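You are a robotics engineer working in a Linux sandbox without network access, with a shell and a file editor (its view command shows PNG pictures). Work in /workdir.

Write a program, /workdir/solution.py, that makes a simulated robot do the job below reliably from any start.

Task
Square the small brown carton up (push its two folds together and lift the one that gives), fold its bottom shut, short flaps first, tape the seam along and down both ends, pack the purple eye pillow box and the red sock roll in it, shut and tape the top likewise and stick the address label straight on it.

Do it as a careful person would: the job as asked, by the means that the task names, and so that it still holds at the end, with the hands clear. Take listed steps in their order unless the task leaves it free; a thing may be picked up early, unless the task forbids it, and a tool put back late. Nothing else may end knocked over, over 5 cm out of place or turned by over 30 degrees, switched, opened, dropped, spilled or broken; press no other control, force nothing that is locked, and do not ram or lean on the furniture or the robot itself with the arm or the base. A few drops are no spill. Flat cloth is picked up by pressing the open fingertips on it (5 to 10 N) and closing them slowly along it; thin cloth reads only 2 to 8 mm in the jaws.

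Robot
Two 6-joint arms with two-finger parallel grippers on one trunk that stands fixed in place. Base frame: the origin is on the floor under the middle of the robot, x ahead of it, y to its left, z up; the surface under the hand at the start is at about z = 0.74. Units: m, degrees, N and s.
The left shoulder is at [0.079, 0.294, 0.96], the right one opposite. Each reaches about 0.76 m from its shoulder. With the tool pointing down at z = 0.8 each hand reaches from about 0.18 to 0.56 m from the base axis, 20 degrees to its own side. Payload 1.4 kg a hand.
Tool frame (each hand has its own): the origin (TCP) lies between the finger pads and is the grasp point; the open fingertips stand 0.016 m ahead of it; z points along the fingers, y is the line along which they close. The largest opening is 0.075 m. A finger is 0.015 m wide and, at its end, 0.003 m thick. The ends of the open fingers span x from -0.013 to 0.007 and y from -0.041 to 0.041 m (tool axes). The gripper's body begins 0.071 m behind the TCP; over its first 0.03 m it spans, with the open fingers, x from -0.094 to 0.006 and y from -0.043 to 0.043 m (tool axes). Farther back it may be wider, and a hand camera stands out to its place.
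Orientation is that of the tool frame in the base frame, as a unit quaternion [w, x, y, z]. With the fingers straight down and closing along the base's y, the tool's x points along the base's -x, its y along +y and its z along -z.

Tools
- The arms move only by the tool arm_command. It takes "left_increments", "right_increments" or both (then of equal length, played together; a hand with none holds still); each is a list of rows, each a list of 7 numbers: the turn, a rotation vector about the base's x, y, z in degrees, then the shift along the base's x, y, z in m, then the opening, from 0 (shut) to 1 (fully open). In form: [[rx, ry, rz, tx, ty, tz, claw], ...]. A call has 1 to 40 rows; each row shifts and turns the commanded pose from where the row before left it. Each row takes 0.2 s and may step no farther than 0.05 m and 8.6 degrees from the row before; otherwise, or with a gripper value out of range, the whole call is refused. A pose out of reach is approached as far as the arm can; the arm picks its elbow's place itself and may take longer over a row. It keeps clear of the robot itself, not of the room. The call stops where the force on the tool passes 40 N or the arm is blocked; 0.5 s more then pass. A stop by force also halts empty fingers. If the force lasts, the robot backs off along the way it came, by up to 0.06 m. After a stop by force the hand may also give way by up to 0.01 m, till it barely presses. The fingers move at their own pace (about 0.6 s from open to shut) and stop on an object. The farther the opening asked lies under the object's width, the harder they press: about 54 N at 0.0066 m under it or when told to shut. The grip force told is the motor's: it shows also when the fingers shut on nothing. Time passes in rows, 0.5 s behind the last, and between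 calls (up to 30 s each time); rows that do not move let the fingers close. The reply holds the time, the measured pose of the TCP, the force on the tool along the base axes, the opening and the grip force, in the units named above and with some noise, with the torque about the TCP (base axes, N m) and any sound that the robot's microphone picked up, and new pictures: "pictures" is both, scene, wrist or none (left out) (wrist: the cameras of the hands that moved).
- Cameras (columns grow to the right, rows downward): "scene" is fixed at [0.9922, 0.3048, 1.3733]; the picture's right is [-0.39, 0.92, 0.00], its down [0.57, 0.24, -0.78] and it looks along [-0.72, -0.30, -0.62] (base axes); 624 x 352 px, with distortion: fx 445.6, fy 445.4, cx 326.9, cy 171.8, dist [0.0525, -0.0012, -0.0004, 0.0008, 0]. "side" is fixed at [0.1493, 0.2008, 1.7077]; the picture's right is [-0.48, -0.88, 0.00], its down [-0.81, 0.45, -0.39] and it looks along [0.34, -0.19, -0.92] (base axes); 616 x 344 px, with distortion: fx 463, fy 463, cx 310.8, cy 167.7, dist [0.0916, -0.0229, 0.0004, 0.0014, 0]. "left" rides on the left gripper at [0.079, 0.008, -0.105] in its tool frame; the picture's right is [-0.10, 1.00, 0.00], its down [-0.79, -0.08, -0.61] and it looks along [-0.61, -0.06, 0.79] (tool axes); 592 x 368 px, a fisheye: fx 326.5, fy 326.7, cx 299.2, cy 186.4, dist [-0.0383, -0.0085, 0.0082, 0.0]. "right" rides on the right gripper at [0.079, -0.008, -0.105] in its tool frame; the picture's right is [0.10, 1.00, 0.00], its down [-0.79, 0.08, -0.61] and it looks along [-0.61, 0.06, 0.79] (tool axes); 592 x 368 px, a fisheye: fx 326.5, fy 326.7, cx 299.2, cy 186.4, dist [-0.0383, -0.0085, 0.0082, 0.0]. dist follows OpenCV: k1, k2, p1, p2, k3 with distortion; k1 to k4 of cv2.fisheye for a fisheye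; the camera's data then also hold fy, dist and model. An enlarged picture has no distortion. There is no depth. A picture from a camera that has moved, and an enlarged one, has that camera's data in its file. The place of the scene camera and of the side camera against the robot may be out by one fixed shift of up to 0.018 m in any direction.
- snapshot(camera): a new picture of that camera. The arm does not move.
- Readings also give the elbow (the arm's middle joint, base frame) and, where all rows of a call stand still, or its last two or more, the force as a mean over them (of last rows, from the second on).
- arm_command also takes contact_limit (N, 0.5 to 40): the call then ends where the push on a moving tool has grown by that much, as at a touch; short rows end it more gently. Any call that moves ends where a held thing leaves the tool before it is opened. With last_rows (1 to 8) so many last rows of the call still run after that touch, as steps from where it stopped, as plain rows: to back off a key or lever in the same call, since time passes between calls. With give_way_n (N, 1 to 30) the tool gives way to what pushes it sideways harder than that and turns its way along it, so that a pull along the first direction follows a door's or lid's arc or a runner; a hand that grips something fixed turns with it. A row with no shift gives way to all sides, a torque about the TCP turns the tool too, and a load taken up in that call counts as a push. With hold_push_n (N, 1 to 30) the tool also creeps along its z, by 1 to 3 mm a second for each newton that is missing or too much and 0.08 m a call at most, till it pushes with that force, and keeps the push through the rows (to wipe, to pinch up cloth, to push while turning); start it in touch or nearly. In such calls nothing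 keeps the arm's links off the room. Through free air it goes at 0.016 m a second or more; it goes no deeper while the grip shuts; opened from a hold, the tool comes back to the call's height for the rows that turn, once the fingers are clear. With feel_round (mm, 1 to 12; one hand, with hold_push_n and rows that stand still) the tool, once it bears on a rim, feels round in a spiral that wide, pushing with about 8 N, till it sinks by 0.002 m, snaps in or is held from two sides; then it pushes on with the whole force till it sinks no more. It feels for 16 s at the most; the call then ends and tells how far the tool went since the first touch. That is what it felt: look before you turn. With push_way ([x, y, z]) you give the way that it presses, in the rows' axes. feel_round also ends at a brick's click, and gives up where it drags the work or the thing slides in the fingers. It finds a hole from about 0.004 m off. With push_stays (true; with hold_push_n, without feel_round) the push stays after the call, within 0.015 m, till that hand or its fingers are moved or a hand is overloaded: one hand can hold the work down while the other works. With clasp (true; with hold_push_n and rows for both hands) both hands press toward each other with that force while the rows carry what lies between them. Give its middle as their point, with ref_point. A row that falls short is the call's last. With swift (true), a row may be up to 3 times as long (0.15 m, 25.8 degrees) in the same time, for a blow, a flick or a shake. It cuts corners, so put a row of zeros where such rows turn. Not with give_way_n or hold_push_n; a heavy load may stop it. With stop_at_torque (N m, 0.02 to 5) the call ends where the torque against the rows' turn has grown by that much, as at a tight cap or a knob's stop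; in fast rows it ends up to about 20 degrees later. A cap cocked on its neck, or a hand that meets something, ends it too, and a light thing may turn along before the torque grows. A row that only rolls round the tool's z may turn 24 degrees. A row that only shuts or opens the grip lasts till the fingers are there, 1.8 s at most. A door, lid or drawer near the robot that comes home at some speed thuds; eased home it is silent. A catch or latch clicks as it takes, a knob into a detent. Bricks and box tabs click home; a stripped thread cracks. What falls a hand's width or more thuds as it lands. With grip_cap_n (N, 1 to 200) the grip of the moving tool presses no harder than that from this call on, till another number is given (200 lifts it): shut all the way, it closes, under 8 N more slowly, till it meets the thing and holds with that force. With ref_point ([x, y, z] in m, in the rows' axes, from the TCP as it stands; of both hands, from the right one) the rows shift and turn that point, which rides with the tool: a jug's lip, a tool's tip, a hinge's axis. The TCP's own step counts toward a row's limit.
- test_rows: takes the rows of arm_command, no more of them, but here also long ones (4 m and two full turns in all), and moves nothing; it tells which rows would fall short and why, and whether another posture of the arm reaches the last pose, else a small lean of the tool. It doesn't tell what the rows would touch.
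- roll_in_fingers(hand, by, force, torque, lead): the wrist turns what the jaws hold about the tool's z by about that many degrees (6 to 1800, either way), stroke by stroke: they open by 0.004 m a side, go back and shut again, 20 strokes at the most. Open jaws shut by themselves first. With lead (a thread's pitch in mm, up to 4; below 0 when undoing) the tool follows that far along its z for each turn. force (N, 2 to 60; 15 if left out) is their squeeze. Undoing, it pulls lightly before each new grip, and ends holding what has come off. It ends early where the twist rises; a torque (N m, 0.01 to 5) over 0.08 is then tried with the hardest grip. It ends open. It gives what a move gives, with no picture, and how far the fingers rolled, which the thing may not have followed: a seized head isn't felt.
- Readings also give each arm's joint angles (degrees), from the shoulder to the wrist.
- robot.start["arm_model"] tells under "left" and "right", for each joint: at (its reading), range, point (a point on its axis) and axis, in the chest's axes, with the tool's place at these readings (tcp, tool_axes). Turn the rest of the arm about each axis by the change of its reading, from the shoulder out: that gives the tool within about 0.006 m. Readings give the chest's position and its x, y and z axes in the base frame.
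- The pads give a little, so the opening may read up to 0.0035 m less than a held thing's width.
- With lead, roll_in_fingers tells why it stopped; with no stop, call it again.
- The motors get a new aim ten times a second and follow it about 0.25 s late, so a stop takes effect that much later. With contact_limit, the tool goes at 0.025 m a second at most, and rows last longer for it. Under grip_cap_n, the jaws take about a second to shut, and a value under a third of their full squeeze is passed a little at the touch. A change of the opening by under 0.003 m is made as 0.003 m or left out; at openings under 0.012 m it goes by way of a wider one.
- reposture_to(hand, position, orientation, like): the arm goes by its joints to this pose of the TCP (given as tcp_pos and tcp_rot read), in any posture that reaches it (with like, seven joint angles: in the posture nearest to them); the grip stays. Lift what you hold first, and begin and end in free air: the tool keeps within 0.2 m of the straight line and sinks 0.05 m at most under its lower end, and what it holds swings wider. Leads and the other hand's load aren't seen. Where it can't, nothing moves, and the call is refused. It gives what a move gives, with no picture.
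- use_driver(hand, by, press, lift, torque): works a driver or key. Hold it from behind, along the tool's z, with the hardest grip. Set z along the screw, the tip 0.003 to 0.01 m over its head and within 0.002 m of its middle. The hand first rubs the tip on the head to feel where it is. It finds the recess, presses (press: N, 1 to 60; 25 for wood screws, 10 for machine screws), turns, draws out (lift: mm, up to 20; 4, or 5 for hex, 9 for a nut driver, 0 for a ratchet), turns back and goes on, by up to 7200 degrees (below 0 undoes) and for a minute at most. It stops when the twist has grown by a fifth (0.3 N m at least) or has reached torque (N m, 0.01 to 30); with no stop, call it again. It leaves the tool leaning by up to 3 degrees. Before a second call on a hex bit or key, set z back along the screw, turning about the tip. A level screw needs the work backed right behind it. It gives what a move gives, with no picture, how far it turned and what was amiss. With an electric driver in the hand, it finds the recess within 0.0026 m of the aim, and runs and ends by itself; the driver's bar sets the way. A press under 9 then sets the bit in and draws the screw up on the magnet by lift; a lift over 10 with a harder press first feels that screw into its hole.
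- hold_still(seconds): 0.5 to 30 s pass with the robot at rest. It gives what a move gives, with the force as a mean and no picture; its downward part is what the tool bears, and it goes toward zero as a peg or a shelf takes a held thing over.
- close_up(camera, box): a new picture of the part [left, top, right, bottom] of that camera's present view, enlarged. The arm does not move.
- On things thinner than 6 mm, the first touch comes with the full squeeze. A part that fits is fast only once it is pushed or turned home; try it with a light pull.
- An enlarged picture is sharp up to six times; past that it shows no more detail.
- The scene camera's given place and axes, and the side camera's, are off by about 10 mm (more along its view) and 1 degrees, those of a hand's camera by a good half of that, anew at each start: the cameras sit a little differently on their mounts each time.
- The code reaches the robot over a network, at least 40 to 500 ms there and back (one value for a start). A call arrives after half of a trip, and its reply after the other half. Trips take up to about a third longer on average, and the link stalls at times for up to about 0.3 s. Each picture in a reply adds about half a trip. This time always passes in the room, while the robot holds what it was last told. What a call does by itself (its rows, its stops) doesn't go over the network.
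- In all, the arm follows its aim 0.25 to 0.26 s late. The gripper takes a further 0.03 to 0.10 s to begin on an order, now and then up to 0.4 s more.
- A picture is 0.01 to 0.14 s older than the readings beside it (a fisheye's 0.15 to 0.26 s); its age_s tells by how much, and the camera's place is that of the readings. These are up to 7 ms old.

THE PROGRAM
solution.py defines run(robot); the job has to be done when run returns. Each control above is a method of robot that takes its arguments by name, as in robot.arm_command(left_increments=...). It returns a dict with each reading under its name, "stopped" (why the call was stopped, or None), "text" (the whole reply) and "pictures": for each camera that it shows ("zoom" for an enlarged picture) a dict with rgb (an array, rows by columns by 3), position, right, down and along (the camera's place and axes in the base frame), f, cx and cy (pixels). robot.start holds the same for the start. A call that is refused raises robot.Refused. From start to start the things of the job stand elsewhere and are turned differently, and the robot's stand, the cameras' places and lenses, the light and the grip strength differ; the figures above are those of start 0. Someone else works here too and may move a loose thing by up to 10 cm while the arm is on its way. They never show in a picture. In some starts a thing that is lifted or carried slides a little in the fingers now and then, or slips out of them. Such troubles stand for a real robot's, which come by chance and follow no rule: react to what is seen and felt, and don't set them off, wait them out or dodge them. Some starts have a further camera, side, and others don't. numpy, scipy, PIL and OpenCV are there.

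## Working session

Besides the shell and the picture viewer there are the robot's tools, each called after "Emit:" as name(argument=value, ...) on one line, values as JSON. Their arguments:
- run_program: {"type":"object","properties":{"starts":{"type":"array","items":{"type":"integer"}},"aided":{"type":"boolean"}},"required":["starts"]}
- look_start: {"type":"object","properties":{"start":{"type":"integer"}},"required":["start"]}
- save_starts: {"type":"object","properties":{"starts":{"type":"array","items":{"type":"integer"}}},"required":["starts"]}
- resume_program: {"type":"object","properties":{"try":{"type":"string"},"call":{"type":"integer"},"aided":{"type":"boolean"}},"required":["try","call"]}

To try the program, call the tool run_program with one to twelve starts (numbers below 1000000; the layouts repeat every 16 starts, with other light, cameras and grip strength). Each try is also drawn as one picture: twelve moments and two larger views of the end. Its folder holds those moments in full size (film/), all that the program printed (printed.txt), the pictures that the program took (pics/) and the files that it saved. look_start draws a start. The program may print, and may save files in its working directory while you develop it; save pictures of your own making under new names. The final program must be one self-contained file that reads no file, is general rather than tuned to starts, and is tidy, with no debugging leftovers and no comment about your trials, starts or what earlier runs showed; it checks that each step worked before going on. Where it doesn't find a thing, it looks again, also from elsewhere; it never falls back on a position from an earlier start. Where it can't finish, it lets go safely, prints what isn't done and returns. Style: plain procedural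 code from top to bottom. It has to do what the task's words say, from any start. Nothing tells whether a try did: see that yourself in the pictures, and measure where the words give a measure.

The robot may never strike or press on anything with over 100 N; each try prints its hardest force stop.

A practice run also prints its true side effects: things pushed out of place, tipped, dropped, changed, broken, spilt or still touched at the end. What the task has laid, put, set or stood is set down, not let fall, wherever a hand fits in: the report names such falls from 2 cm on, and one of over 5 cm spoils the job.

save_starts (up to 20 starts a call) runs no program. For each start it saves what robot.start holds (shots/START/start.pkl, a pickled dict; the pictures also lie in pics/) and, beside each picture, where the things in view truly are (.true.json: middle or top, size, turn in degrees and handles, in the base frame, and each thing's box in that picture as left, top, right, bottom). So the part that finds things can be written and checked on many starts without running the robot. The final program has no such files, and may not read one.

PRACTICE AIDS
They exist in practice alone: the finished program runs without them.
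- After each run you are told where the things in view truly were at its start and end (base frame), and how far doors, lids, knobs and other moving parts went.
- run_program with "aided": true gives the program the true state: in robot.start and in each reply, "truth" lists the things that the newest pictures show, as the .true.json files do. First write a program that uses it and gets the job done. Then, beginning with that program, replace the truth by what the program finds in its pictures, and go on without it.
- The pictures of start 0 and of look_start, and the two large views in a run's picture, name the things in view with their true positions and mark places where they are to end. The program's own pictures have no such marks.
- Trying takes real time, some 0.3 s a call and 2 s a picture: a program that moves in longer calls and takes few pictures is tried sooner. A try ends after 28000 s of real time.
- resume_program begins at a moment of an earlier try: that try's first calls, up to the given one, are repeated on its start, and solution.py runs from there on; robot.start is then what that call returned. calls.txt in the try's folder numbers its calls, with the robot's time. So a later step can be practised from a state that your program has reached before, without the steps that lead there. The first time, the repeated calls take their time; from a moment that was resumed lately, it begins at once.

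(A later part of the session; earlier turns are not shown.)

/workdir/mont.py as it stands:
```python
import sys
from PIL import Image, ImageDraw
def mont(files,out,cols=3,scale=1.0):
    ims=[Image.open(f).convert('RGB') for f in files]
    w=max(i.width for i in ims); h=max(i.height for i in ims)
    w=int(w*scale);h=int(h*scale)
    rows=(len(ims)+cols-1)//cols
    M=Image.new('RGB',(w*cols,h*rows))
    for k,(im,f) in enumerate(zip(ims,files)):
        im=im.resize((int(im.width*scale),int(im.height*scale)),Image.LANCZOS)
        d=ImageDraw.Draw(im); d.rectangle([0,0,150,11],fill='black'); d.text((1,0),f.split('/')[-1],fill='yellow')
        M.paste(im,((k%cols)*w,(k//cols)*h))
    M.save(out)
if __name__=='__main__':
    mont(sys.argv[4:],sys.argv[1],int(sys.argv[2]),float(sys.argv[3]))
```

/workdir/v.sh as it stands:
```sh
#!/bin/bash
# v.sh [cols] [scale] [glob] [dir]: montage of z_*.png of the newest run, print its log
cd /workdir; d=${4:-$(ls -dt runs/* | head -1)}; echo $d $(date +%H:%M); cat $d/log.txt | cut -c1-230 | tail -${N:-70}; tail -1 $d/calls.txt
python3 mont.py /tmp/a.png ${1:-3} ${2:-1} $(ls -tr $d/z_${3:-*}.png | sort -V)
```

```bash
cd /workdir; cat dev/a_base.py dev/b_move.py
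```

```text
import math
import numpy as np
import cv2
from scipy.optimize import least_squares
from scipy.spatial.transform import Rotation

TABLE = 0.74
SIGN = {"left": 1.0, "right": -1.0}
LOW = np.array([-148.0, -88.0, 2.0, -88.0, 2.0, -118.0])
HIGH = np.array([173.0, 118.0, 175.0, 88.0, 178.0, 118.0])
EX, EY, EZ = np.eye(3)


def vec(*a):
    return np.array(a, float)


def unit(v):
    v = np.asarray(v, float)
    return v / np.linalg.norm(v)


def turn(axis, degrees):
    return cv2.Rodrigues(unit(axis) * math.radians(degrees))[0]


def rot(v):
    return cv2.Rodrigues(np.asarray(v, float))[0]


def unrot(R):
    return Rotation.from_matrix(R).as_rotvec()


def pose(R, p):
    T = np.eye(4)
    T[:3, :3], T[:3, 3] = R, p
    return T


def inv(T):
    return pose(T[:3, :3].T, -T[:3, :3].T @ T[:3, 3])


def apply(T, p):
    return np.asarray(p, float) @ T[:3, :3].T + T[:3, 3]


def aim(z, x):
    """Tool axes with the fingers along z and the camera's side towards x."""
    z = unit(z)
    x = unit(np.asarray(x, float) - z * np.dot(x, z))
    return np.column_stack([x, np.cross(z, x), z])


def links(hand, q):
    """Frames of the six links and of the tool, for joint angles in degrees."""
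    s = SIGN[hand]
    T = pose(turn(EZ, -s * q[0]), (0.06, 0.3 * s, 0.96))
    out = [T]
    for shift, axis, angle in (((0.02, 0, 0), EY, q[1]), ((0, 0, 0.264), EY, q[2] - 90),
                               ((0.245, 0, 0.06), EY, q[3]), ((0.074, 0, 0), EZ, s * (q[4] - 90)),
                               ((0, 0, 0), EX, -s * q[5])):
        T = T @ pose(turn(axis, angle), shift)
        out.append(T)
    out.append(T @ pose(aim(EX, -EZ), (0.1663, 0, -0.044)))
    return out


def joints_for(hand, T):
    """Joint angles for a tool pose, and the margin (degrees) to the nearest limit."""
    s = SIGN[hand]
    w = apply(T, (-0.044, 0, -0.1663)) - (0.06, 0.3 * s, 0.96)
    yaw = math.atan2(w[1], w[0])
    R = turn(EZ, -math.degrees(yaw)) @ T[:3, :3]
    side = math.asin(np.clip(R[1, 2], -1, 1))
    pitch = math.atan2(-R[2, 2], R[0, 2])
    x = (turn(EY, math.degrees(pitch)) @ turn(EZ, math.degrees(side))).T @ R[:, 0]
    roll = math.atan2(x[1], -x[2])
    r = math.hypot(w[0], w[1]) - 0.02 - 0.074 * math.cos(pitch)
    h = w[2] + 0.074 * math.sin(pitch)
    upper, fore, d = 0.264, math.hypot(0.245, 0.06), math.hypot(r, h)
    far = max(0.0, d - (upper + fore))
    bend = math.acos(np.clip((d * d - upper ** 2 - fore ** 2) / (2 * upper * fore), -1, 1))
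    q1 = math.degrees(math.atan2(r, h) - math.atan2(fore * math.sin(bend), upper + fore * math.cos(bend)))
    q2 = math.degrees(bend + math.atan2(0.06, 0.245))
    q = vec(-s * math.degrees(yaw), q1, q2, math.degrees(pitch) - q1 - q2 + 90,
            90 + s * math.degrees(side), -s * math.degrees(roll))
    margin = min(np.min(q - LOW), np.min(HIGH - q), math.degrees(bend) - 15 - 1000 * far)
    return q, margin


def read_pose(reply, hand):
    w, x, y, z = reply[hand + "_tcp_rot"]
    return pose(Rotation.from_quat([x, y, z, w]).as_matrix(), reply[hand + "_tcp_pos"])


def read_joints(reply, hand):
    return np.array(reply[hand + "_joint angles"], float)[[0, 1, 3, 4, 5, 6]]


# ---------------------------------------------------------------- motion
# Poses are true ones in the base frame; S["errors"] turns them into what each arm reads.

S = {}
OTHER = {"left": "right", "right": "left"}
TIP = vec(0, 0, 0.013)


class Trouble(Exception):
    pass


def begin(robot):
    S.clear()
    S.update(robot=robot, reply=robot.start, claw={h: 1.0 for h in SIGN}, load={h: None for h in SIGN},
             errors={h: np.zeros(18) for h in SIGN}, things={}, brown={})
    S["goal"] = {h: tool(h) for h in SIGN}


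def stand(hand, errors):
    shoulder = pose(np.eye(3), (0.06, 0.3 * SIGN[hand], 0.96))
    return shoulder @ pose(rot(np.radians(errors[6:9])), errors[9:12] / 1000) @ inv(shoulder)


def true_links(hand, q, errors=None):
    errors = S["errors"][hand] if errors is None else errors
    return stand(hand, errors) @ np.array(links(hand, q + errors[:6]))


def joints(hand, T):
    """The joint readings at which the tool truly is at T, and their margin to the limits."""
    errors = S["errors"][hand]
    q = joints_for(hand, inv(stand(hand, errors)) @ T)
    return q[0] - errors[:6], min(q[1] + 8, np.min(q[0] - errors[:6] - LOW), np.min(HIGH - q[0] + errors[:6]))


def tool(hand):
    return true_links(hand, joints_for(hand, read_pose(S["reply"], hand))[0])[-1]


def at_tip(R, p, point=TIP):
    return pose(R, np.asarray(p, float) - R @ point)


def shifted(T, d):
    return pose(T[:3, :3], T[:3, 3] + np.asarray(d, float))


def backed(T, d):
    return shifted(T, -d * T[:3, 2])


def between(A, B, t):
    R = rot(unrot(B[:3, :3] @ A[:3, :3].T) * t) @ A[:3, :3]
    return pose(R, A[:3, 3] + t * (B[:3, 3] - A[:3, 3]))


def gap(A, B):
    return np.linalg.norm(B[:3, 3] - A[:3, 3]), math.degrees(np.linalg.norm(unrot(B[:3, :3] @ A[:3, :3].T)))


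def command_pose(hand, T):
    return links(hand, np.clip(joints(hand, T)[0], LOW + 1, HIGH - 1))[-1]


def move(paths, claw=None, step=0.02, wait=0, **options):
    """Leads the hands through their lists of poses together; returns why it stopped, or None."""
    paths = {h: (list(p) if isinstance(p, list) else [p]) for h, p in paths.items()}
    for h, c in (claw or {}).items():
        S["claw"][h] = c
        paths.setdefault(h, [S["goal"][h]])
    track = {h: [S["goal"][h]] for h in paths}
    for k in range(max(len(p) for p in paths.values())):
        legs = {h: (track[h][-1], p[min(k, len(p) - 1)]) for h, p in paths.items()}
        gaps = [gap(*leg) for leg in legs.values()]
        n = max(1, math.ceil(max(max(d / step, a / min(7.5, 300 * step)) for d, a in gaps) - 1e-6))
        for h, leg in legs.items():
            track[h] += [between(*leg, (i + 1) / n) for i in range(n)]
    rows = {}
    for h, poses in track.items():
        told = [command_pose(h, T) for T in poses + poses[-1:] * wait]
        rows[h] = [np.r_[np.degrees(unrot(B[:3, :3] @ A[:3, :3].T)), B[:3, 3] - A[:3, 3], S["claw"][h]].round(7).tolist()
                   for A, B in zip(told, told[1:])]
    for k in range(0, len(rows[h]), 40):
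        S["reply"] = S["robot"].arm_command(**{h + "_increments": r[k:k + 40] for h, r in rows.items()}, **options)
        if S["reply"]["stopped"]:
            S["goal"].update({h: tool(h) for h in paths})
            return S["reply"]["stopped"]
    S["goal"].update({h: poses[-1] for h, poses in track.items()})
    return None


def settle(targets, tries=3, tolerance=0.002):
    """In free air, takes out what the soft joints leave between the aim and the tool."""
    for _ in range(tries):
        off = {h: T for h, T in targets.items() if max(gap(tool(h), T)[0] / tolerance, gap(tool(h), T)[1] / 1.5) > 1}
        if not off:
            break
        S["goal"].update({h: tool(h) for h in off})
        move(off)


def hand_balls(width):
    """Balls (x, y, z, radius) that cover a hand, in its tool frame."""
    balls = [(-0.044, 0, -0.12, 0.036), (-0.044, 0, -0.165, 0.042), (0.088, 0, -0.12, 0.018),
             (0.055, 0, -0.124, 0.012), (0.025, 0, -0.127, 0.012), (0, 0, -0.128, 0.012)]
    for s in (-1, 1):
        y = s * width / 2
        balls += [(-0.001, y + s * 0.002, 0.009, 0.006), (-0.005, y + s * 0.003, -0.006, 0.01),
                  (-0.011, y + s * 0.005, -0.025, 0.015), (-0.008, y + s * 0.01, -0.05, 0.016),
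                  (-0.036, y + s * 0.01, -0.05, 0.016)]
        balls += [(x, s * max(width / 2 + 0.01, 0.027), -0.08, 0.02) for x in (-0.01, -0.044, -0.078)]
    return np.array(balls)


def arm_balls(hand, q):
    frames = true_links(hand, q)
    balls = hand_balls(0.075 * S["claw"][hand])
    if S["load"][hand] is not None:
        balls = np.vstack([balls, S["load"][hand]])
    parts = [(frames[6], balls),
             (frames[3], np.array([(0, 0, 0, 0.042), (0.03, 0, 0.04, 0.035), (0.074, 0, 0.045, 0.038)])),
             (frames[2], np.array([(0, 0, 0, 0.05)] + [(x, 0, 0.06, 0.04) for x in (0.02, 0.08, 0.14, 0.2)])),
             (frames[1], np.array([(0, 0, z, 0.045) for z in (0.07, 0.135, 0.2)]))]
    return np.vstack([np.column_stack([apply(T, b[:, :3]), b[:, 3]]) for T, b in parts])


def room(balls, slabs):
    """The least distance between balls and slabs."""
    T, half = np.array([s[0] for s in slabs]), np.array([s[1] for s in slabs])
    d = np.abs(np.einsum("sbi,sij->sbj", balls[None, :, :3] - T[:, None, :3, 3], T[:, :3, :3])) - half[:, None]
    return (np.linalg.norm(np.maximum(d, 0), axis=2) + np.minimum(d.max(2), 0) - balls[:, 3]).min()


def clearance(hand, q, skip=(), other=None):
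    """How far an arm keeps from the table, the things on it, the robot's plate and the other arm."""
    balls = arm_balls(hand, q)
    slabs = [(pose(np.eye(3), (0.02, 0, 0.88)), vec(0.11, 0.39, 0.03))]
    slabs += [s for name, thing in S["things"].items() if name not in skip for s in thing]
    least = room(balls[:-3], slabs)
    if "table" not in skip:
        least = min(least, (balls[:, 2] - balls[:, 3]).min() - TABLE)
    if "arm" not in skip:
        other = arm_balls(OTHER[hand], joints(OTHER[hand], S["goal"][OTHER[hand]])[0]) if other is None else other
        apart = np.linalg.norm(balls[:, None, :3] - other[None, :, :3], axis=2) - balls[:, None, 3] - other[None, :, 3]
        least = min(least, apart.min() - 0.01)
    return least


def route(hand, T, skip=(), spare=0.025):
    """Poses that lead the hand by its joints to T, clear of everything; None where there is no way."""
    a, b = joints(hand, S["goal"][hand])[0], joints(hand, T)[0]
    a, b = np.clip(a, LOW + 1.5, HIGH - 1.5), np.clip(b, LOW + 1.5, HIGH - 1.5)
    other = arm_balls(OTHER[hand], joints(OTHER[hand], S["goal"][OTHER[hand]])[0])
    weight = vec(1, 1, 0.9, 0.5, 0.4, 0.25)
    ends = [(q, clearance(hand, q, skip, other) - 0.002) for q in (a, b)]

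    def free(q):
        need = min([spare] + [c + 0.0012 * np.linalg.norm((q - e) * weight) for e, c in ends])
        return clearance(hand, q, skip, other) >= need

    def line(p, q):
        n = max(1, math.ceil(np.linalg.norm((q - p) * weight) / 2.5))
        return [p + (q - p) * (k + 1) / n for k in range(n)]

    def open_line(p, q):
        points = line(p, q)
        return all(free(x) for k in (4, 2, 1, 3, 0) for x in points[k::5])

    way = [a, b]
    if not open_line(a, b):
        chance = np.random.default_rng(0)
        trees = [[(a, None)], [(b, None)]]
        for k in range(1500):
            side = k % 2
            centre = (a, b, (a + b) / 2 - (0, 25, 10, 0, 0, 0))[chance.integers(3)]
            q = np.clip(centre + chance.normal(size=6) * chance.uniform(3, 30) / weight ** 0.7, LOW + 5, HIGH - 5)
            q[2] = max(q[2], 35)
            near = [min(t, key=lambda node: np.linalg.norm((node[0] - q) * weight)) for t in trees]
            if not free(q) or not open_line(near[side][0], q):
                continue
            trees[side].append((q, near[side]))
            if open_line(q, near[1 - side][0]):
                way = [q]
                while near[0]:
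                    way, near[0] = [near[0][0]] + way, near[0][1]
                while near[1]:
                    way, near[1] = way + [near[1][0]], near[1][1]
                break
        else:
            return None
        for _ in range(25):
            i, j = sorted(chance.uniform(0, len(way) - 1, 2))
            p, q = (way[int(t)] + (way[int(t) + 1] - way[int(t)]) * (t % 1) for t in (i, j))
            if int(i) != int(j) and open_line(p, q):
                way = way[:int(i) + 1] + [p, q] + way[int(j) + 1:]
    points = [x for p, q in zip(way, way[1:]) for x in line(p, q)]
    poses, last = [], S["goal"][hand]
    for P, following in zip(*(lambda c: (c, c[1:]))([true_links(hand, q)[-1] for q in points])):
        d, angle = gap(last, following)
        if d > 0.04 or angle > 7.4:
            poses.append(P)
            last = P
    return poses + [T]


def travel(hand, T, claw=None, skip=(), step=0.04, exact=False):
    if claw is not None:
        S["claw"][hand], claw = max(claw, S["claw"][hand]), {hand: claw}
    poses = route(hand, T, skip) or route(hand, T, skip, 0.008)
    if poses is None:
        raise Trouble(f"the {hand} arm finds no clear way")
    stopped = move({hand: poses}, claw, step)
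    if stopped:
        raise Trouble(f"the {hand} arm met something on its way")
    settle({hand: T}, *((3, 0.002) if exact else (1, 0.012)))
```

```bash
cd /workdir; cat dev/dbg.py dev/x10.py dev/x11.py dev/x08.py
```

```text
# ---- development helpers
import pickle, time
from PIL import Image
np.set_printoptions(precision=4, suppress=True, linewidth=200)
def shot(name, cam, box=None):
    r = S['robot'].snapshot(camera=cam) if box is None else S['robot'].close_up(camera=cam, box=[int(b) for b in box])
    p = dict(list(r['pictures'].values())[0])
    Image.fromarray(p['rgb']).save(f'z_{name}.png')
    S['truth'] = r.get('truth')
    pickle.dump(dict(pic=p, reply={k: v for k, v in S['reply'].items() if k != 'pictures'}, truth=r.get('truth')), open(f'z_{name}.pkl', 'wb'))
    return p
def cam0(cam):
    if 'cams' not in S: S['cams'] = {}
    if cam not in S['cams']:
        S['cams'][cam] = S['robot'].start.get('pictures', {}).get(cam) or S['robot'].snapshot(camera=cam)['pictures'][cam]
    return S['cams'][cam]
def zoom(name, cam, centre, half):
    p = cam0(cam); T = camera_pose(p)
    c = project(p, T, np.array(centre, float)); h = half * p['f'] / np.linalg.norm(np.array(centre) - T[:3, 3])
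    H, W = p['rgb'].shape[:2]
    return shot(name, cam, [max(0, c[0] - h), max(0, c[1] - h), min(W, c[0] + h), min(H, c[1] + h)])
def truth(name):
    for t in S.get('truth') or []:
        if t['name'].endswith(name): return t
def angles():
    out = []
    for t in S.get('truth') or []:
        n = t['name'].replace('small brown carton', 'C')
        if 'now' in t: out.append(''.join(w[0] for w in n.split()[1:]) + '=%.0f' % t['now'])
        elif n == 'C': out.insert(0, 'C %s yaw %s tilt %s' % (t['centre'], t['yaw'], t['tilt']))
    return ' '.join(out[:1] + sorted(out[1:]))
def say(tag, *hands):
    r = S['reply']
    for h in hands:
        M, G = tool(h), S['goal'][h]
        print(tag, h[0], 't', r['time'], 'p', M[:3, 3], 'err', ((M[:3, 3] - G[:3, 3]) * 1000).round(1), round(gap(M, G)[1], 1), 'F', r[h + '_wrist_force'], 'w', r[h + '_grip_width'], 'm %.0f' % joints(h, M)[1], (r['stopped'] or '')[:90])
def log(*a):
    with open('log.txt', 'a') as f: f.write(' '.join(str(x) for x in a) + '\n')
print = log if not globals().get('OFFLINE') else print

def true_place():
    S['truth'] = S['robot'].start['truth']
    b = truth('back wall'); c = truth('back top flap')['centre']; a = truth('left wall')['centre']
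    d = np.array(a) - b['centre']; yaw = math.degrees(math.atan2(d[1], d[0])) - 90
    m = np.array(b['centre']) + unit(d * (1, 1, 0)) * 0.075
    return vec(m[0], m[1], yaw)
def save_state(name='state'):
    pickle.dump({k: v for k, v in S.items() if k not in ('robot', 'views', 'cams')} | {'reply': {k: v for k, v in S['reply'].items() if k != 'pictures'}}, open(name + '.pkl', 'wb'))
    print('STATE', name, 'time', S['reply']['time'])
def load_state(robot, path):
    S.clear(); S.update(pickle.load(open('/workdir/runs/' + path + '.pkl', 'rb'))); S['robot'] = robot
    if 'left_tcp_pos' in robot.start: S['reply'] = robot.start
def draw_fit(v, slabs, C=None, inner=True, name=None):
    C = v['C'] if C is None else C
    im = v['pic']['rgb'].copy(); hid = v['hidden'] > 0; im[hid] = im[hid] // 4 * 3 + np.uint8([0, 0, 50])
    e = find_edges(v, C, slabs, 3, inner)
    if e:
        for f, n, o, w in zip(e['found'], e['normal'], e['offset'], e['weight']):
            u = f - n * o; cv2.circle(im, (int(round(u[0])), int(round(u[1]))), 1, (0, 255, 0) if w > 0 and abs(o) < 1.8 else (255, 0, 0), -1)
    if name: Image.fromarray(im).save(f'z_{name}.png')
    return im
def keep_view(name, hand):
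    v = look(hand); Image.fromarray(v['pic']['rgb']).save(f'z_{name}.png')
    pickle.dump(dict(pic=dict(v['pic']), C=v['C'], T=v['T'], q=v['q'], hand=hand), open(f'z_{name}.pkl', 'wb')); return v
def keep_zoom(name, hand, centre, half, aspect=0.65):
    p = cam0(hand); C = tool(hand) @ mount(hand, S['errors'][hand]); c = project(p, C, np.array(centre, float)); h = half * p['f'] / np.linalg.norm(centre - C[:3, 3])
    box = [int(x) for x in (max(0, c[0] - h), max(0, c[1] - h * aspect), min(591, c[0] + h), min(367, c[1] + h * aspect))]
    z = dict(list(S['robot'].close_up(camera=hand, box=box)['pictures'].values())[0]); Image.fromarray(z['rgb']).save(f'z_{name}.png')
    N = tool(hand) ; told = read_pose(S['reply'], hand) @ mount(hand, np.zeros(18))
    pickle.dump(dict(pic=z, C=C @ inv(told) @ camera_pose(z), T=N, hand=hand), open(f'z_{name}.pkl', 'wb'))
ROLLER_=vec(0.141,-0.0495,0)
ROLLER=vec(0.141,-0.0495,0)
def gun_at(p,f,g):
    f=unit(f); u=-EZ*math.cos(math.radians(g))-f*math.sin(math.radians(g)); w=np.cross(EZ,f); R=np.column_stack([u,np.cross(w,u),w])
    return pose(R,np.array(p)-R@ROLLER)
def gunpose():
    t=truth('tape gun'); return pose(turn(EZ,t['yaw']),t['centre'])
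def run(robot):
    load_state(robot,'007_start0/state'); cam0('scene'); cam0('side')
    S['things']['clutter']=[(pose(np.eye(3),(0.5,0,TABLE)),vec(0.3,0.8,0.06))]
    G=pose(turn(EZ,5),(0.459,-0.448,0.769))
    b=math.radians(20); H=pose(aim((math.sin(b),0,-math.cos(b)),-EX),vec(-0.055,-0.0165,-0.007))
    T=G@H; travel('right',backed(T,0.09),0.8,exact=True)
    move({'right':T},step=0.015); settle({'right':T})
    move({},{'right':0},wait=4)
    G=pose(turn(EZ,60),(0.48,-0.46,0.769)); P=G@H
    move({'right':[shifted(T,(0,0,0.07)),shifted(P,(0,0,0.07)),shifted(P,(0,0,0.01))]},step=0.015); say('park','right')
    move({},{'right':0.8},wait=3); move({'right':backed(P,0.1)})
    zoom(0,'side',G[:3,3],0.2); print(truth('tape gun')); G=gunpose()
    b=math.radians(15); H=pose(aim((math.sin(b),0,-math.cos(b)),EX),vec(-0.045,-0.0165,-0.007))
    T=G@H; print(joints('right',T)); travel('right',backed(T,0.09),0.8,exact=True)
    move({'right':T},step=0.015); settle({'right':T}); say('at','right')
    move({},{'right':0},wait=4); H=inv(G)@tool('right')
    move({'right':shifted(T,(0,0,0.15))},step=0.015); say('up','right')
    f=vec(-1,1,0); f=unit(f); p=vec(0.53,-0.19,0.751+0.0125)
    S['things'].pop('clutter'); S['load']['right']=np.array([np.r_[apply(inv(H),c),r] for c,r in (((0.035,0.009,0),0.062),((0.141,-0.05,0),0.03),((-0.14,-0.016,0),0.025))])
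    L=at_tip(aim((0.3,-0.5,-1),-EX),(0.47,0.1,0.745)); travel('left',shifted(L,(0,0,0.05)),0.0); move({'left':shifted(L,(0,0,-0.03))})
    A=gun_at(p+(0,0,0.06),f,20)@H; print(joints('right',A))
    travel('right',A,exact=True); say('vert','right')
    S['H']=H; save_state()
    zoom(1,'scene',p+(0,0,0.15),0.2); print(truth('tape gun'), (tool('right')@inv(H))[:3,3])
    move({'right':gun_at(p+(0,0,-0.025),f,20)@H},step=0.008); say('press','right'); print(apply(tool('right')@inv(H),ROLLER))
    zoom(2,'scene',p+f*0.03,0.08)
    for k,d in enumerate((0.04,0.1,0.17)):
        move({'right':gun_at(p+f*d+(0,0,-0.025),f,20)@H},step=0.008); say('drag','right'); print(S['reply']['right_moment'],apply(tool('right')@inv(H),ROLLER))
        zoom(3+k,'scene',p+f*0.06,0.12)
    move({'right':gun_at(p+f*d+(0,0,0.06),f,20)@H},step=0.008); say('lift','right'); print(S['reply']['right_moment'],apply(tool('right')@inv(H),ROLLER))
    zoom(6,'scene',p+f*0.08+(0,0,0.02),0.12)
    move({'right':gun_at(p+f*(d-0.03),f,20)@H},step=0.008); say('down','right')
    zoom(7,'scene',p+f*0.08+(0,0,0.02),0.12)
    move({'right':gun_at(p+f*(d-0.03)+(0,0,0.05),f,-60)@H},step=0.008); say('tilt','right'); print(S['reply']['right_moment'],apply(tool('right')@inv(H),ROLLER))
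    zoom(8,'scene',p+f*0.08+(0,0,0.02),0.12)
    print([t['name'] for t in S['truth'] if 'carton' not in t['name']])
ROLLER=vec(0.141,-0.0495,0)
def gun_at(p,f,g):
    f=unit(f); u=-EZ*math.cos(math.radians(g))-f*math.sin(math.radians(g)); w=np.cross(EZ,f); R=np.column_stack([u,np.cross(w,u),w])
    return pose(R,np.array(p)-R@ROLLER)
def run(robot):
    load_state(robot,'017_start0/state'); cam0('scene'); H=S['H']
    f=unit((-1,1,0)); p=vec(0.5,-0.19,0.751+0.0125)
    k=0
    for g,deep in ((20,0.06),(50,0.06),(-25,0.05),(75,0.05)):
        A=gun_at(p+(0,0,0.04),f,g)@H; print(joints('right',A)); move({'right':A},step=0.03); settle({'right':A})
        move({'right':gun_at(p+(0,0,-deep),f,g)@H},step=0.01,wait=5); say(f'press {g}','right'); print(apply(tool('right')@inv(H),ROLLER)); print(S['reply']['text'][:200].replace('\n',' '))
        move({'right':gun_at(p+f*0.07+(0,0,-deep),f,g)@H},step=0.006); say('drag','right'); print(S['reply']['right_moment'],apply(tool('right')@inv(H),ROLLER))
        zoom(k,'scene',p+f*0.04,0.1); k+=1
        move({'right':gun_at(p+f*0.08+(0,0,0.04),f,g)@H},step=0.012); say('lift','right')
        zoom(k,'scene',p+f*0.04,0.1); k+=1
def tip(h): return apply(tool(h),TIP)
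def run(robot):
    load_state(robot,'007_start0/state'); cam0('scene')
    S['things'].pop('clutter')
    c=vec(0.43,0.015,0.74)
    RL=aim((0,-0.7,-1),-EX); RR=aim((0,1,-1),-EX)
    L=at_tip(RL,c+(0,0.11+0.012,0.012)); R=at_tip(RR,c+(0,-0.26-0.016,0.014))
    travel('left',shifted(L,(0,0,0.08)),0.0); travel('right',shifted(R,(0,0,0.08)),0.09)
    move({'left':L,'right':R}); settle({'left':L,'right':R}); say('pre','left','right')
    L=shifted(L,(0,0,-0.025)); R=shifted(R,(0,0,-0.02))
    move({'left':L,'right':R},step=0.005)
    L=shifted(L,(0,-0.02,0)); R=shifted(R,(0,0.035,0))
    move({'left':L,'right':R},step=0.005)
    L=shifted(L,(0,-0.01,0)); R=shifted(R,(0,0.01,0.05)); move({'left':L,'right':R},step=0.005)
    L=at_tip(turn(EX,-5)@L[:3,:3],apply(L,TIP)+(0,-0.025,0)); R=at_tip(turn(EX,5)@R[:3,:3],apply(R,TIP)+(0,0.03,0.012))
    move({'left':L,'right':R},step=0.005,wait=3); say('squeeze','left','right')
    y0=tip('left')[1]-0.004-0.22
    def arc(a,r=0.15,R=RR,z=0): a=math.radians(a); return at_tip(R,(0.43,y0-r*math.cos(a),0.742+r*math.sin(a)+z))
    L=at_tip(RL,(0.43,tip('left')[1]-0.015,0.727))
    move({'left':L,'right':[arc(30,0.115,z=0.03),arc(45,0.13,z=0.02),arc(60,0.135,z=0.01),arc(75,0.135),arc(90,0.135),arc(100,0.135)]},step=0.008); say('up','left','right')
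    k=0; zoom(k,'scene',c+(0,0.03,0.05),0.22); print(angles()); k+=1
    move({'left':[shifted(L,(0,0.02,0.04)),shifted(L,(0,0.05,0.15))]}); travel('left',rest_pose('left'))
    zoom(k,'scene',c+(0,0.03,0.05),0.22); print(angles()); k+=1
    at=100
    for top in (125,145,165,175):
        move({'right':[arc(a,0.138) for a in np.linspace(at,top,6)[1:]]},step=0.01); say(top,'right')
        zoom(k,'scene',c+(0,0.03,0.05),0.22); print(angles()); k+=1
        move({'right':[arc(a,0.152,z=0.008) for a in np.linspace(top,70,8)[1:]]},step=0.012); say('back','right')
        zoom(k,'scene',c+(0,0.03,0.05),0.22); print(angles()); k+=1
        at=70
    move({'right':shifted(S['goal']['right'],(0,-0.1,0.0))})
    zoom(k,'scene',c+(0,0.03,0.05),0.22); print(angles()); k+=1
    robot.hold_still(seconds=20)
    zoom(k,'scene',c+(0,0.03,0.05),0.22); print(angles()); k+=1
```

Emit:
resume_program(try="017_start0", call=65, aided=true)

```text
start 0: the program crashed; ended at 180 s after 28 calls; force stops 0; side effects: mail carton left is still touched; mail gun is still touched; picture: runs/018_start0/film.png
truly, at the start (base frame, m): small brown carton middle [0.44, 0.015, 0.742], turned -90.0 degrees; purple eye pillow box middle [0.338, 0.28, 0.758], turned -84.0 degrees; small brown carton inside top [0.395, 0.015, 0.818], turned -90.0 degrees; red sock roll middle [0.37, -0.32, 0.76], turned -86.0 degrees; address label middle [0.52, 0.305, 0.815], turned -90.0 degrees; small brown carton back bottom flap middle [0.351, -0.135, 0.751], turned to 0.0 degrees (shut 90.0, open 0.0); small brown carton back wall middle [0.44, -0.135, 0.751], turned to 178.0 degrees (shut 90.0, open 0.0); small brown carton front bottom flap middle [0.351, 0.015, 0.742], turned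 to 0.0 degrees (shut 90.0, open 0.0); small brown carton left bottom flap middle [0.355, 0.05, 0.748], turned to 0.0 degrees (shut 90.0, open 0.0); small brown carton left wall middle [0.44, 0.05, 0.748], turned to 2.0 degrees (shut 90.0, open 0.0); label feeder middle [0.546, 0.305, 0.777], turned -90.0 degrees; small brown carton back top flap middle [0.529, -0.135, 0.751], turned to 0.0 degrees (shut 90.0, open 0.0); small brown carton right top flap middle [0.525, -0.17, 0.744], turned to -0.0 degrees (shut 90.0, open 0.0); small brown carton left top flap middle [0.525, 0.05, 0.748], turned to 0.0 degrees (shut 90.0, open 0.0); small brown carton front top flap middle [0.529, 0.015, 0.742], turned to 0.0 degrees (shut 90.0, open 0.0); red tape gun middle [0.459, -0.448, 0.769], turned 5.0 degrees
truly, at the end (base frame, m): small brown carton middle [0.449, 0.006, 0.742], turned -93.0 degrees; purple eye pillow box middle [0.338, 0.28, 0.758], turned -84.0 degrees; small brown carton inside top [0.404, 0.008, 0.819], turned -93.0 degrees; red sock roll middle [0.37, -0.32, 0.76], turned -86.0 degrees; address label middle [0.52, 0.305, 0.815], turned -90.0 degrees; small brown carton left wall middle [0.45, 0.041, 0.748], turned to 2.0 degrees (shut 90.0, open 0.0); red tape gun middle [0.511, -0.217, 0.9], turned 151.0 degrees; small brown carton left top flap middle [0.535, 0.037, 0.748], turned to 0.0 degrees (shut 90.0, open 0.0); small brown carton front top flap middle [0.538, 0.002, 0.742], turned to 0.1 degrees (shut 90.0, open 0.0); small brown carton left bottom flap middle [0.366, 0.045, 0.748], turned to 0.0 degrees (shut 90.0, open 0.0); small brown carton front bottom flap middle [0.36, 0.01, 0.742], turned to 0.0 degrees (shut 90.0, open 0.0);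 small brown carton right top flap middle [0.525, -0.183, 0.744], turned to -0.0 degrees (shut 90.0, open 0.0); small brown carton back top flap middle [0.531, -0.148, 0.751], turned to 0.4 degrees (shut 90.0, open 0.0); label feeder middle [0.546, 0.305, 0.777], turned -90.0 degrees; small brown carton back wall middle [0.442, -0.144, 0.751], turned to 178.0 degrees (shut 90.0, open 0.0); carton leaflet middle [0.724, 0.02, 0.873], turned -90.0 degrees
truly, parts that move: small brown carton back bottom flap turns from 90 (shut) to 0 (open) degrees: 0 at the start, 0 to 0 on the way, 0 at the end; small brown carton back wall turns from 90 (shut) to 0 (open) degrees: 178 at the start, 178 to 178 on the way, 178 at the end; small brown carton front bottom flap turns from 90 (shut) to 0 (open) degrees: 0 at the start, 0 to 0 on the way, 0 at the end; small brown carton left bottom flap turns from 90 (shut) to 0 (open) degrees: 0 at the start, 0 to 0 on the way, 0 at the end; small brown carton left wall turns from 90 (shut) to 0 (open) degrees: 2 at the start, 2 to 2 on the way, 2 at the end; small brown carton back top flap turns from 90 (shut) to 0 (open) degrees: 0 at the start, 0 to 0.5 on the way, 0.4 at the end; small brown carton right top flap turns from 90 (shut) to 0 (open) degrees: -0 at the start, -0.1 to -0 on the way, -0 at the end; small brown carton left top flap turns from 90 (shut) to 0 (open) degrees: 0 at the start, 0 to 0 on the way, 0 at the end
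Traceback (most recent call last):
  File "solution.py", line 873, in run
    A=gun_at(p+(0,0,0.04),f,g)@H; print(joints('right',A)); move({'right':A},step=0.03); settle({'right':A})
                                                            ~~~~^^^^^^^^^^^^^^^^^^^^^^^
  File "solution.py", line 186, in move
    S["reply"] = S["robot"].arm_command(**{h + "_increments": r[k:k + 40] for h, r in rows.items()}, **options)
                 ~~~~~~~~~~~~~~~~~~~~~~^^^^^^^^^^^^^^^^^^^^^^^^^^^^^^^^^^^^^^^^^^^^^^^^^^^^^^^^^^^^^^^^^^^^^^^^
Refused: row 13 steps farther than a row can; nothing moved
```

```bash
cd /workdir; ./v.sh 4 0.6
```

```text
runs/018_start0 21:12
(array([ 11.0718,  -2.9258, 136.7242, -29.7701,  62.849 , -29.5369]), np.float64(38.27580042103212))
press 20 r t 145.6 p [ 0.4976 -0.1582  0.9464] err [15.2  2.6 55.4] 11.6 F [0.1, 0.4, 4.6] w 0.0218 m 22 
[ 0.5525 -0.1842  0.7657]
time: 145.6 left_tcp_pos: [0.4835, 0.0988, 0.7606] left_tcp_rot: [0.136, -0.035, 0.957, -0.255] left_wrist_force: [-4.6, 3.9, 10.6] left_mean force: [-4.81, 3.28, 11.45] left_moment: [0.09, 0.04, -0.0
drag r t 148.7 p [ 0.4519 -0.1108  0.945 ] err [19.   0.4 53.9] 12.9 F [3.4, -0.4, -0.1] w 0.0218 m 19 
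[-0.26, -0.09, 0.01] [ 0.5109 -0.1415  0.7663]
lift r t 151.5 p [ 0.4252 -0.1073  0.9846] err [-0.7 -3.1 -6.4] 2.9 F [0.0, -0.4, -8.9] w 0.0218 m 30 
(array([ 36.0883,   0.3661, 156.0043, -58.7334,  93.2559, -51.503 ]), np.float64(18.99572240406635))
press 50 r t 157.3 p [ 0.4226 -0.0954  0.9087] err [ 3.3  2.2 59.4] 4.2 F [-1.2, -1.4, 1.4] w 0.0218 m 3 
[ 0.512  -0.1854  0.7665]
time: 157.3 left_tcp_pos: [0.4838, 0.0983, 0.7607] left_tcp_rot: [0.137, -0.036, 0.956, -0.256] left_wrist_force: [-3.7, 2.8, 11.0] left_moment: [0.05, 0.02, -0.06] left_grip_width: 0.0 left_finger_fo
drag r t 160.4 p [ 0.3749 -0.0503  0.9031] err [ 5.1 -2.2 53.7] 4.9 F [0.8, -1.2, -2.5] w 0.0218 m 4 
[0.21, 0.08, 0.11] [ 0.4665 -0.1474  0.7671]
lift r t 163.2 p [ 0.3776 -0.0311  1.0178] err [15.   9.9 68.4] 9.5 F [0.7, -2.6, -8.1] w 0.0218 m 24 
(array([-11.447 ,  30.9368,  99.052 , -13.6167,  30.8047,  -0.6767]), np.float64(28.80470609029487))
press -25 r t 173.3 p [ 0.5871 -0.2608  0.9159] err [ 4.   0.6 46.4] 4.1 F [0.7, -2.3, 7.6] w 0.0218 m 25 
[ 0.5072 -0.1833  0.7612]
time: 173.3 left_tcp_pos: [0.4849, 0.0976, 0.7608] left_tcp_rot: [0.138, -0.035, 0.956, -0.258] left_wrist_force: [-4.3, 2.5, 10.2] left_mean force: [-3.89, 2.99, 10.79] left_moment: [0.02, 0.06, -0.0
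drag r t 176.4 p [ 0.5516 -0.2187  0.9225] err [18.  -6.8 53. ] 6.7 F [4.5, -3.6, 7.3] w 0.0218 m 31 
[0.38, 0.87, 0.19] [ 0.4856 -0.1429  0.7605]
lift r t 179.0 p [ 0.5243 -0.2091  0.9488] err [ -2.1  -4.3 -10.7] 2.1 F [-0.2, -0.3, -6.9] w 0.0218 m 33 
(array([  52.2163,   37.1676,  158.2328, -103.0844,  112.3788,  -74.6496]), np.float64(-15.0843742735496))
92 179.2 s close_up
```

View /tmp/a.png

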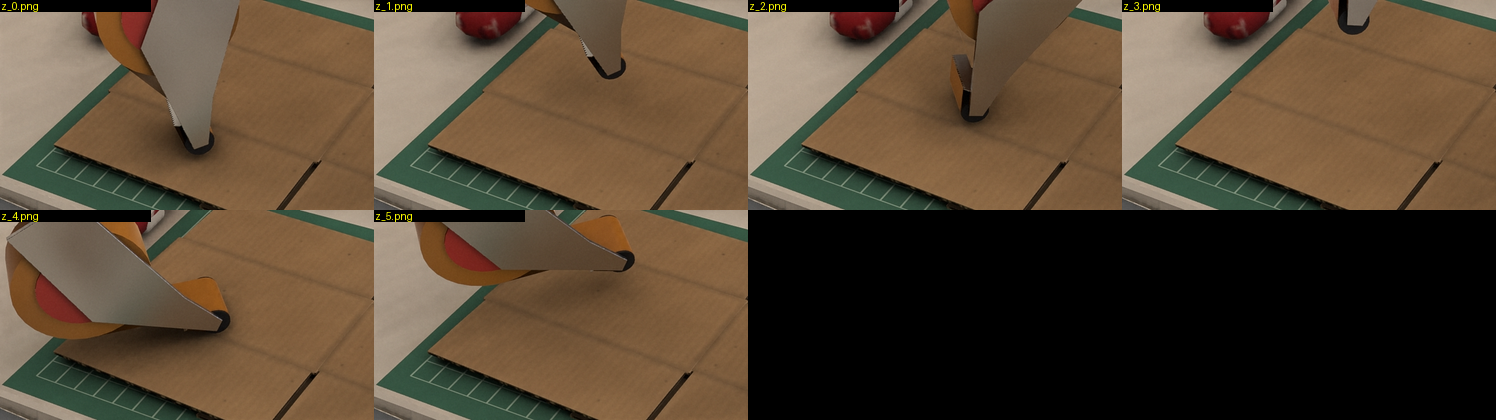

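```bash
cd /workdir; cat dev/c_cam.py dev/d_fit.py
```

```text
# ---------------------------------------------------------------- cameras

def camera_pose(pic):
    u, _, v = np.linalg.svd(np.column_stack([pic["right"], pic["down"], pic["along"]]))
    return pose(u @ v, pic["position"])


def project(pic, T, points):
    """Pixels of base-frame points in a picture whose camera stands at T."""
    p = (np.asarray(points, float) - T[:3, 3]) @ T[:3, :3]
    k = pic.get("dist")
    if pic.get("model") == "fisheye":
        r = np.hypot(p[..., 0], p[..., 1]) + 1e-12
        a = np.arctan2(r, p[..., 2])
        s = a * (1 + k[0] * a ** 2 + k[1] * a ** 4 + k[2] * a ** 6 + k[3] * a ** 8) / r
        x, y = p[..., 0] * s, p[..., 1] * s
    else:
        z = np.maximum(p[..., 2], 1e-3)
        x, y = p[..., 0] / z, p[..., 1] / z
        if k is not None:
            r = np.minimum(x * x + y * y, 2.0)
            s = 1 + k[0] * r + k[1] * r * r + k[4] * r ** 3
            x, y = (x * s + 2 * k[2] * x * y + k[3] * (r + 2 * x * x), y * s + k[2] * (r + 2 * y * y) + 2 * k[3] * x * y)
    return np.stack([pic["f"] * x + pic["cx"], pic.get("fy", pic["f"]) * y + pic["cy"]], -1)


def rays(pic, T, pixels):
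    """Unit directions in the base frame that the pixels look along."""
    pixels = np.asarray(pixels, float)
    x = (pixels[..., 0] - pic["cx"]) / pic["f"]
    y = (pixels[..., 1] - pic["cy"]) / pic.get("fy", pic["f"])
    k = pic.get("dist")
    r = np.hypot(x, y) + 1e-12
    a = r.copy()
    if pic.get("model") == "fisheye":
        for _ in range(8):
            a = r / (1 + k[0] * a ** 2 + k[1] * a ** 4 + k[2] * a ** 6 + k[3] * a ** 8)
    else:
        for _ in range(0 if k is None else 8):
            a = r / (1 + k[0] * a ** 2 + k[1] * a ** 4 + k[4] * a ** 6)
        a = np.arctan(a)
    return np.stack([x / r * np.sin(a), y / r * np.sin(a), np.cos(a)], -1) @ T[:3, :3].T


def on_level(pic, T, pixels, z):
    d = rays(pic, T, pixels)
    return T[:3, 3] + d * ((z - T[2, 3]) / np.minimum(d[..., 2:], -1e-3))


# ---------------------------------------------------------------- shapes, and fitting them to pictures

LENGTH, WIDTH, HEIGHT, BOARD, FLAP = 0.22, 0.15, 0.1015, 0.0035, 0.076


def carton_slabs(T, skew, flaps):
    """The carton's panels as (pose, half size): four walls, four bottom flaps, four top flaps.

    Its frame has x along the length, y from the front wall to the back wall and z from bottom to top.
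    Walls and flaps go front, left, back, right; a flap is open at 0 degrees and shut at 90.
    """
    lean = vec(-math.cos(math.radians(skew)), math.sin(math.radians(skew)), 0) * WIDTH
    a, b = vec(-LENGTH / 2, -WIDTH / 2, 0), vec(LENGTH / 2, -WIDTH / 2, 0)
    corners = [a, b, b + lean, a + lean]
    walls, ends = [], [[], []]
    for k in range(4):
        p, q = corners[k], corners[(k + 1) % 4]
        along, size = unit(q - p), np.linalg.norm(q - p)
        inward = vec(-along[1], along[0], 0)
        middle = (p + q) / 2 - inward * BOARD / 2
        high = HEIGHT / 2 - BOARD * (k % 2)
        walls.append((T @ pose(np.column_stack([along, inward, EZ]), middle), vec(size / 2, BOARD / 2, high)))
        for end, up in enumerate((-EZ, EZ)):
            angle = math.radians(flaps[4 * end + k])
            out = up * math.cos(angle) + inward * math.sin(angle)
            R = np.column_stack([along, np.cross(out, along), out])
            ends[end].append((T @ pose(R, middle + up * high + out * FLAP / 2),
                              vec(size / 2 - (0.005 if k % 2 else 0.001), BOARD / 2, FLAP / 2)))
    return walls + ends[0] + ends[1]


def cast(slabs, origin, directions):
    """Distance to the first slab along each ray (inf where there is none), and the normal there."""
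    depth, normal = np.full(len(directions), np.inf), np.zeros((len(directions), 3))
    for T, half in slabs:
        o, d = (origin - T[:3, 3]) @ T[:3, :3], directions @ T[:3, :3]
        d = np.where(np.abs(d) < 1e-9, 1e-9, d)
        near, far = (-np.sign(d) * half - o) / d, (np.sign(d) * half - o) / d
        face, t = near.argmax(1), near.max(1)
        hit = (t < far.min(1)) & (t > 0) & (t < depth)
        depth[hit] = t[hit]
        normal[hit] = T[:3, :3].T[face[hit]] * -np.sign(d[hit, face[hit]])[:, None]
    return depth, normal


def slab_edges(half, spacing):
    """Points along a slab's edges in its own frame, with the edges' directions."""
    points, ways = [], []
    for k in range(3):
        n = int(2 * half[k] / spacing)
        if n < 2:
            continue
        for s in (-1, 1):
            for t in (-1, 1):
                p = np.zeros((n, 3))
                p[:, k] = (np.arange(n) + 0.5) / n * 2 - 1
                p[:, (k + 1) % 3], p[:, (k + 2) % 3] = s, t
                points.append(p * half)
                ways.append(np.tile(np.eye(3)[k], (n, 1)))
    return np.vstack(points), np.vstack(ways)


def gripper_parts(width):
    """Corner points of the convex parts of a hand, in its tool frame."""
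    def block(xs, ys, zs):
        return [(x, y, z) for x in xs for y in ys for z in zs]
    parts = []
    for s in (-1, 1):
        y = s * width / 2
        middle = block((-0.056, 0.008), (y, y + s * 0.026), (-0.055,))
        parts.append(block((-0.009, 0.007), (y, y + s * 0.003), (0.016,)) + middle)
        parts.append(middle + block((-0.094, 0.008), (y, y + s * 0.028), (-0.065, -0.075)))
    side = max(0.045, width / 2 + 0.028)
    parts.append(block((-0.094, 0.008), (-side, side), (-0.068, -0.1)))
    parts.append(block((-0.085, -0.012), (-0.032, 0.032), (-0.1, -0.2)))
    parts.append(block((-0.012, 0.102), (-0.014, 0.014), (-0.106, -0.136)))
    return [np.array(p) for p in parts]


def hull_mask(pic, C, parts):
    """The pixels that convex parts, given by their corners in the base frame, cover."""
    mask = np.zeros(pic["rgb"].shape[:2], np.uint8)
    t = np.linspace(0, 1, 5)[:, None, None, None]
    for p in parts:
        p = (p[:, None] * t + p[None] * (1 - t)).reshape(-1, 3)
        p = p[(p - C[:3, 3]) @ C[:3, 2] > 0.012]
        if len(p) > 2:
            cv2.fillConvexPoly(mask, cv2.convexHull(np.clip(project(pic, C, p), -5000, 5000).astype(np.int32)), 1)
    return mask


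def grow(mask, n):
    return cv2.dilate(mask.astype(np.uint8), cv2.getStructuringElement(cv2.MORPH_ELLIPSE, (2 * n + 1, 2 * n + 1))) > 0


def tint(rgb):
    """Logarithms of red over green and of blue over green, which shade hardly changes."""
    v = np.log(np.asarray(rgb, np.float32) + 6)
    return np.stack([v[..., 0] - v[..., 1], v[..., 2] - v[..., 1]], -1)


def sample(image, pixels):
    pixels = np.asarray(pixels, np.float32)
    flat = pixels.reshape(-1, 2)
    flat = np.vstack([flat, np.zeros((-len(flat) % 512, 2), np.float32)]).reshape(-1, 512, 2)
    out = cv2.remap(image, flat[..., 0], flat[..., 1], cv2.INTER_LINEAR, borderMode=cv2.BORDER_REPLICATE)
    return out.reshape(-1, *image.shape[2:])[:pixels.size // 2].reshape(pixels.shape[:-1] + image.shape[2:])


def find_edges(view, C, slabs, reach, inner=False, spacing=0.01):
    """Pairs points on the slabs' visible edges with the edges that the picture shows near them."""
    pic, eye = view["pic"], C[:3, 3]
    parts = [slab_edges(half, spacing) for _, half in slabs]
    index = np.concatenate([np.full(len(p), k) for k, (p, _) in enumerate(parts)])
    local = np.vstack([p for p, _ in parts])
    world = np.vstack([apply(T, p) for (T, _), (p, _) in zip(slabs, parts)])
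    way = np.vstack([w @ T[:3, :3].T for (T, _), (_, w) in zip(slabs, parts)])
    at = project(pic, C, world)
    along = project(pic, C, world + 0.001 * way) - at
    along /= np.linalg.norm(along, axis=1, keepdims=True) + 1e-9
    normal = along[:, ::-1] * (1, -1)
    far = np.linalg.norm(world - eye, axis=1)
    rows, columns = pic["rgb"].shape[:2]
    keep = ((world - eye) @ C[:3, 2] > 0.02) & (at > 3).all(1) & (at < (columns - 4, rows - 4)).all(1)
    keep &= cast(slabs, eye, (world - eye) / far[:, None])[0] > far - 0.001
    index, local, at, along, normal, far = (v[keep] for v in (index, local, at, along, normal, far))
    if not len(at):
        return None
    (d0, n0), (d1, n1) = (cast(slabs, eye, rays(pic, C, at + s * 0.7 * normal)) for s in (-1, 1))
    normal[np.isinf(d0)] *= -1
    outline = np.isinf(d0) != np.isinf(d1)
    outline &= np.isinf(cast(slabs, eye, rays(pic, C, at + 4 * normal))[0])
    keep = outline.copy()
    if inner:
        (d2, n2), (d3, n3) = (cast(slabs, eye, rays(pic, C, at + s * 5 * normal)) for s in (-1, 1))
        both = np.isfinite(d0) & np.isfinite(d1) & np.isfinite(d2) & np.isfinite(d3)
        with np.errstate(invalid="ignore"):
            keep |= both & ((np.abs(d0 - d1) > 0.012) | (((n0 * n1).sum(1) < 0.8) & ((n2 * n3).sum(1) < 0.8)))
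    index, local, at, along, normal, far, outline = (v[keep] for v in (index, local, at, along, normal, far, outline))
    if not len(at):
        return None
    steps = np.arange(-reach - 3, reach + 4)
    grid = (at[:, None, None] + normal[:, None, None] * steps[None, :, None, None]
            + along[:, None, None] * np.arange(-2, 3)[None, None, :, None])
    colour, like, hidden = (sample(view[k], grid).mean(2) for k in ("tone", "like", "hidden"))
    hidden = np.maximum(hidden, ((grid < 0) | (grid > (columns - 1, rows - 1))).any((2, 3)))
    change = np.linalg.norm(colour[:, 2:] - colour[:, :-2], axis=2)
    strong = change[:, 2:-2]
    peak = (strong >= change[:, 1:-3]) & (strong >= change[:, 3:-1])
    inside, outside = like[:, :-6], like[:, 6:]
    worth = np.where(outline[:, None], np.clip(inside - outside, 0.03, 1) * inside, 0.5 * np.minimum(inside, outside))
    seen = (hidden[:, :-6] < 0.1) & (hidden[:, 6:] < 0.1) & (hidden[:, 3:-3] < 0.1)
    score = np.minimum(strong / 0.12, 1) * worth * peak * seen * np.exp(-0.5 * (steps[3:-3] / reach) ** 2)
    best, n = score.argmax(1), np.arange(len(at))
    a, b, c = (change[n, best + k] for k in (1, 2, 3))
    offset = steps[3:-3][best] + np.clip(0.5 * (a - c) / np.minimum(a - 2 * b + c, -1e-6), -0.5, 0.5)
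    weight = score[n, best]
    return dict(index=index, local=local, normal=normal, found=at + normal * offset[:, None], offset=offset,
                weight=np.where(weight > 0.08, np.sqrt(weight), 0), outline=outline, open=seen[:, reach])


def edge_misses(view, C, slabs, edges):
    T = np.array([T for T, _ in slabs])[edges["index"]]
    world = np.einsum("nij,nj->ni", T[:, :3, :3], edges["local"]) + T[:, :3, 3]
    return ((project(view["pic"], C, world) - edges["found"]) * edges["normal"]).sum(1)


def fit_edges(views, model, x0, spread, reaches=(24, 16, 10, 6, 4, 3), inner=False, centre=None):
    """Moves the numbers x, each within about its spread, till model(x) lies on the pictures' edges.

    model(x) gives the slabs and each view's camera pose. Returns x and the share of edges that agree.
    """
    x, spread = np.array(x0, float), np.array(spread, float)
    centre = x.copy() if centre is None else np.array(centre, float)
    for reach in reaches:
        slabs, cameras = model(x)
        found = [find_edges(v, C, slabs, reach, inner and reach <= 6) for v, C in zip(views, cameras)]
        if all(e is None for e in found):
            return x, 0.0
        weight, outline, shown = (np.concatenate([e[k] for e in found if e]) for k in ("weight", "outline", "open"))

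        def misses(x):
            slabs, cameras = model(x)
            return np.concatenate([edge_misses(v, C, slabs, e) for v, C, e in zip(views, cameras, found) if e])
        r = misses(x)
        J = np.column_stack([(misses(x + 0.01 * d) - r) / 0.01 for d in np.diag(spread)])
        u, step = (x - centre) / spread, np.zeros(len(x))
        for scale in np.geomspace(reach, max(0.8, reach / 5), 8):
            w = weight ** 2 / (1 + ((r + J @ step) / scale) ** 2) ** 2 / max(1.5, reach / 4) ** 2
            step = -np.linalg.solve((J.T * w) @ J + np.eye(len(x)), (J.T * w) @ r + u)
        x += step * spread
    agree = (np.abs(misses(x)) < 2) & (weight > 0)
    return x, (agree & outline & shown).sum() / max(20, (outline & shown).sum())
```

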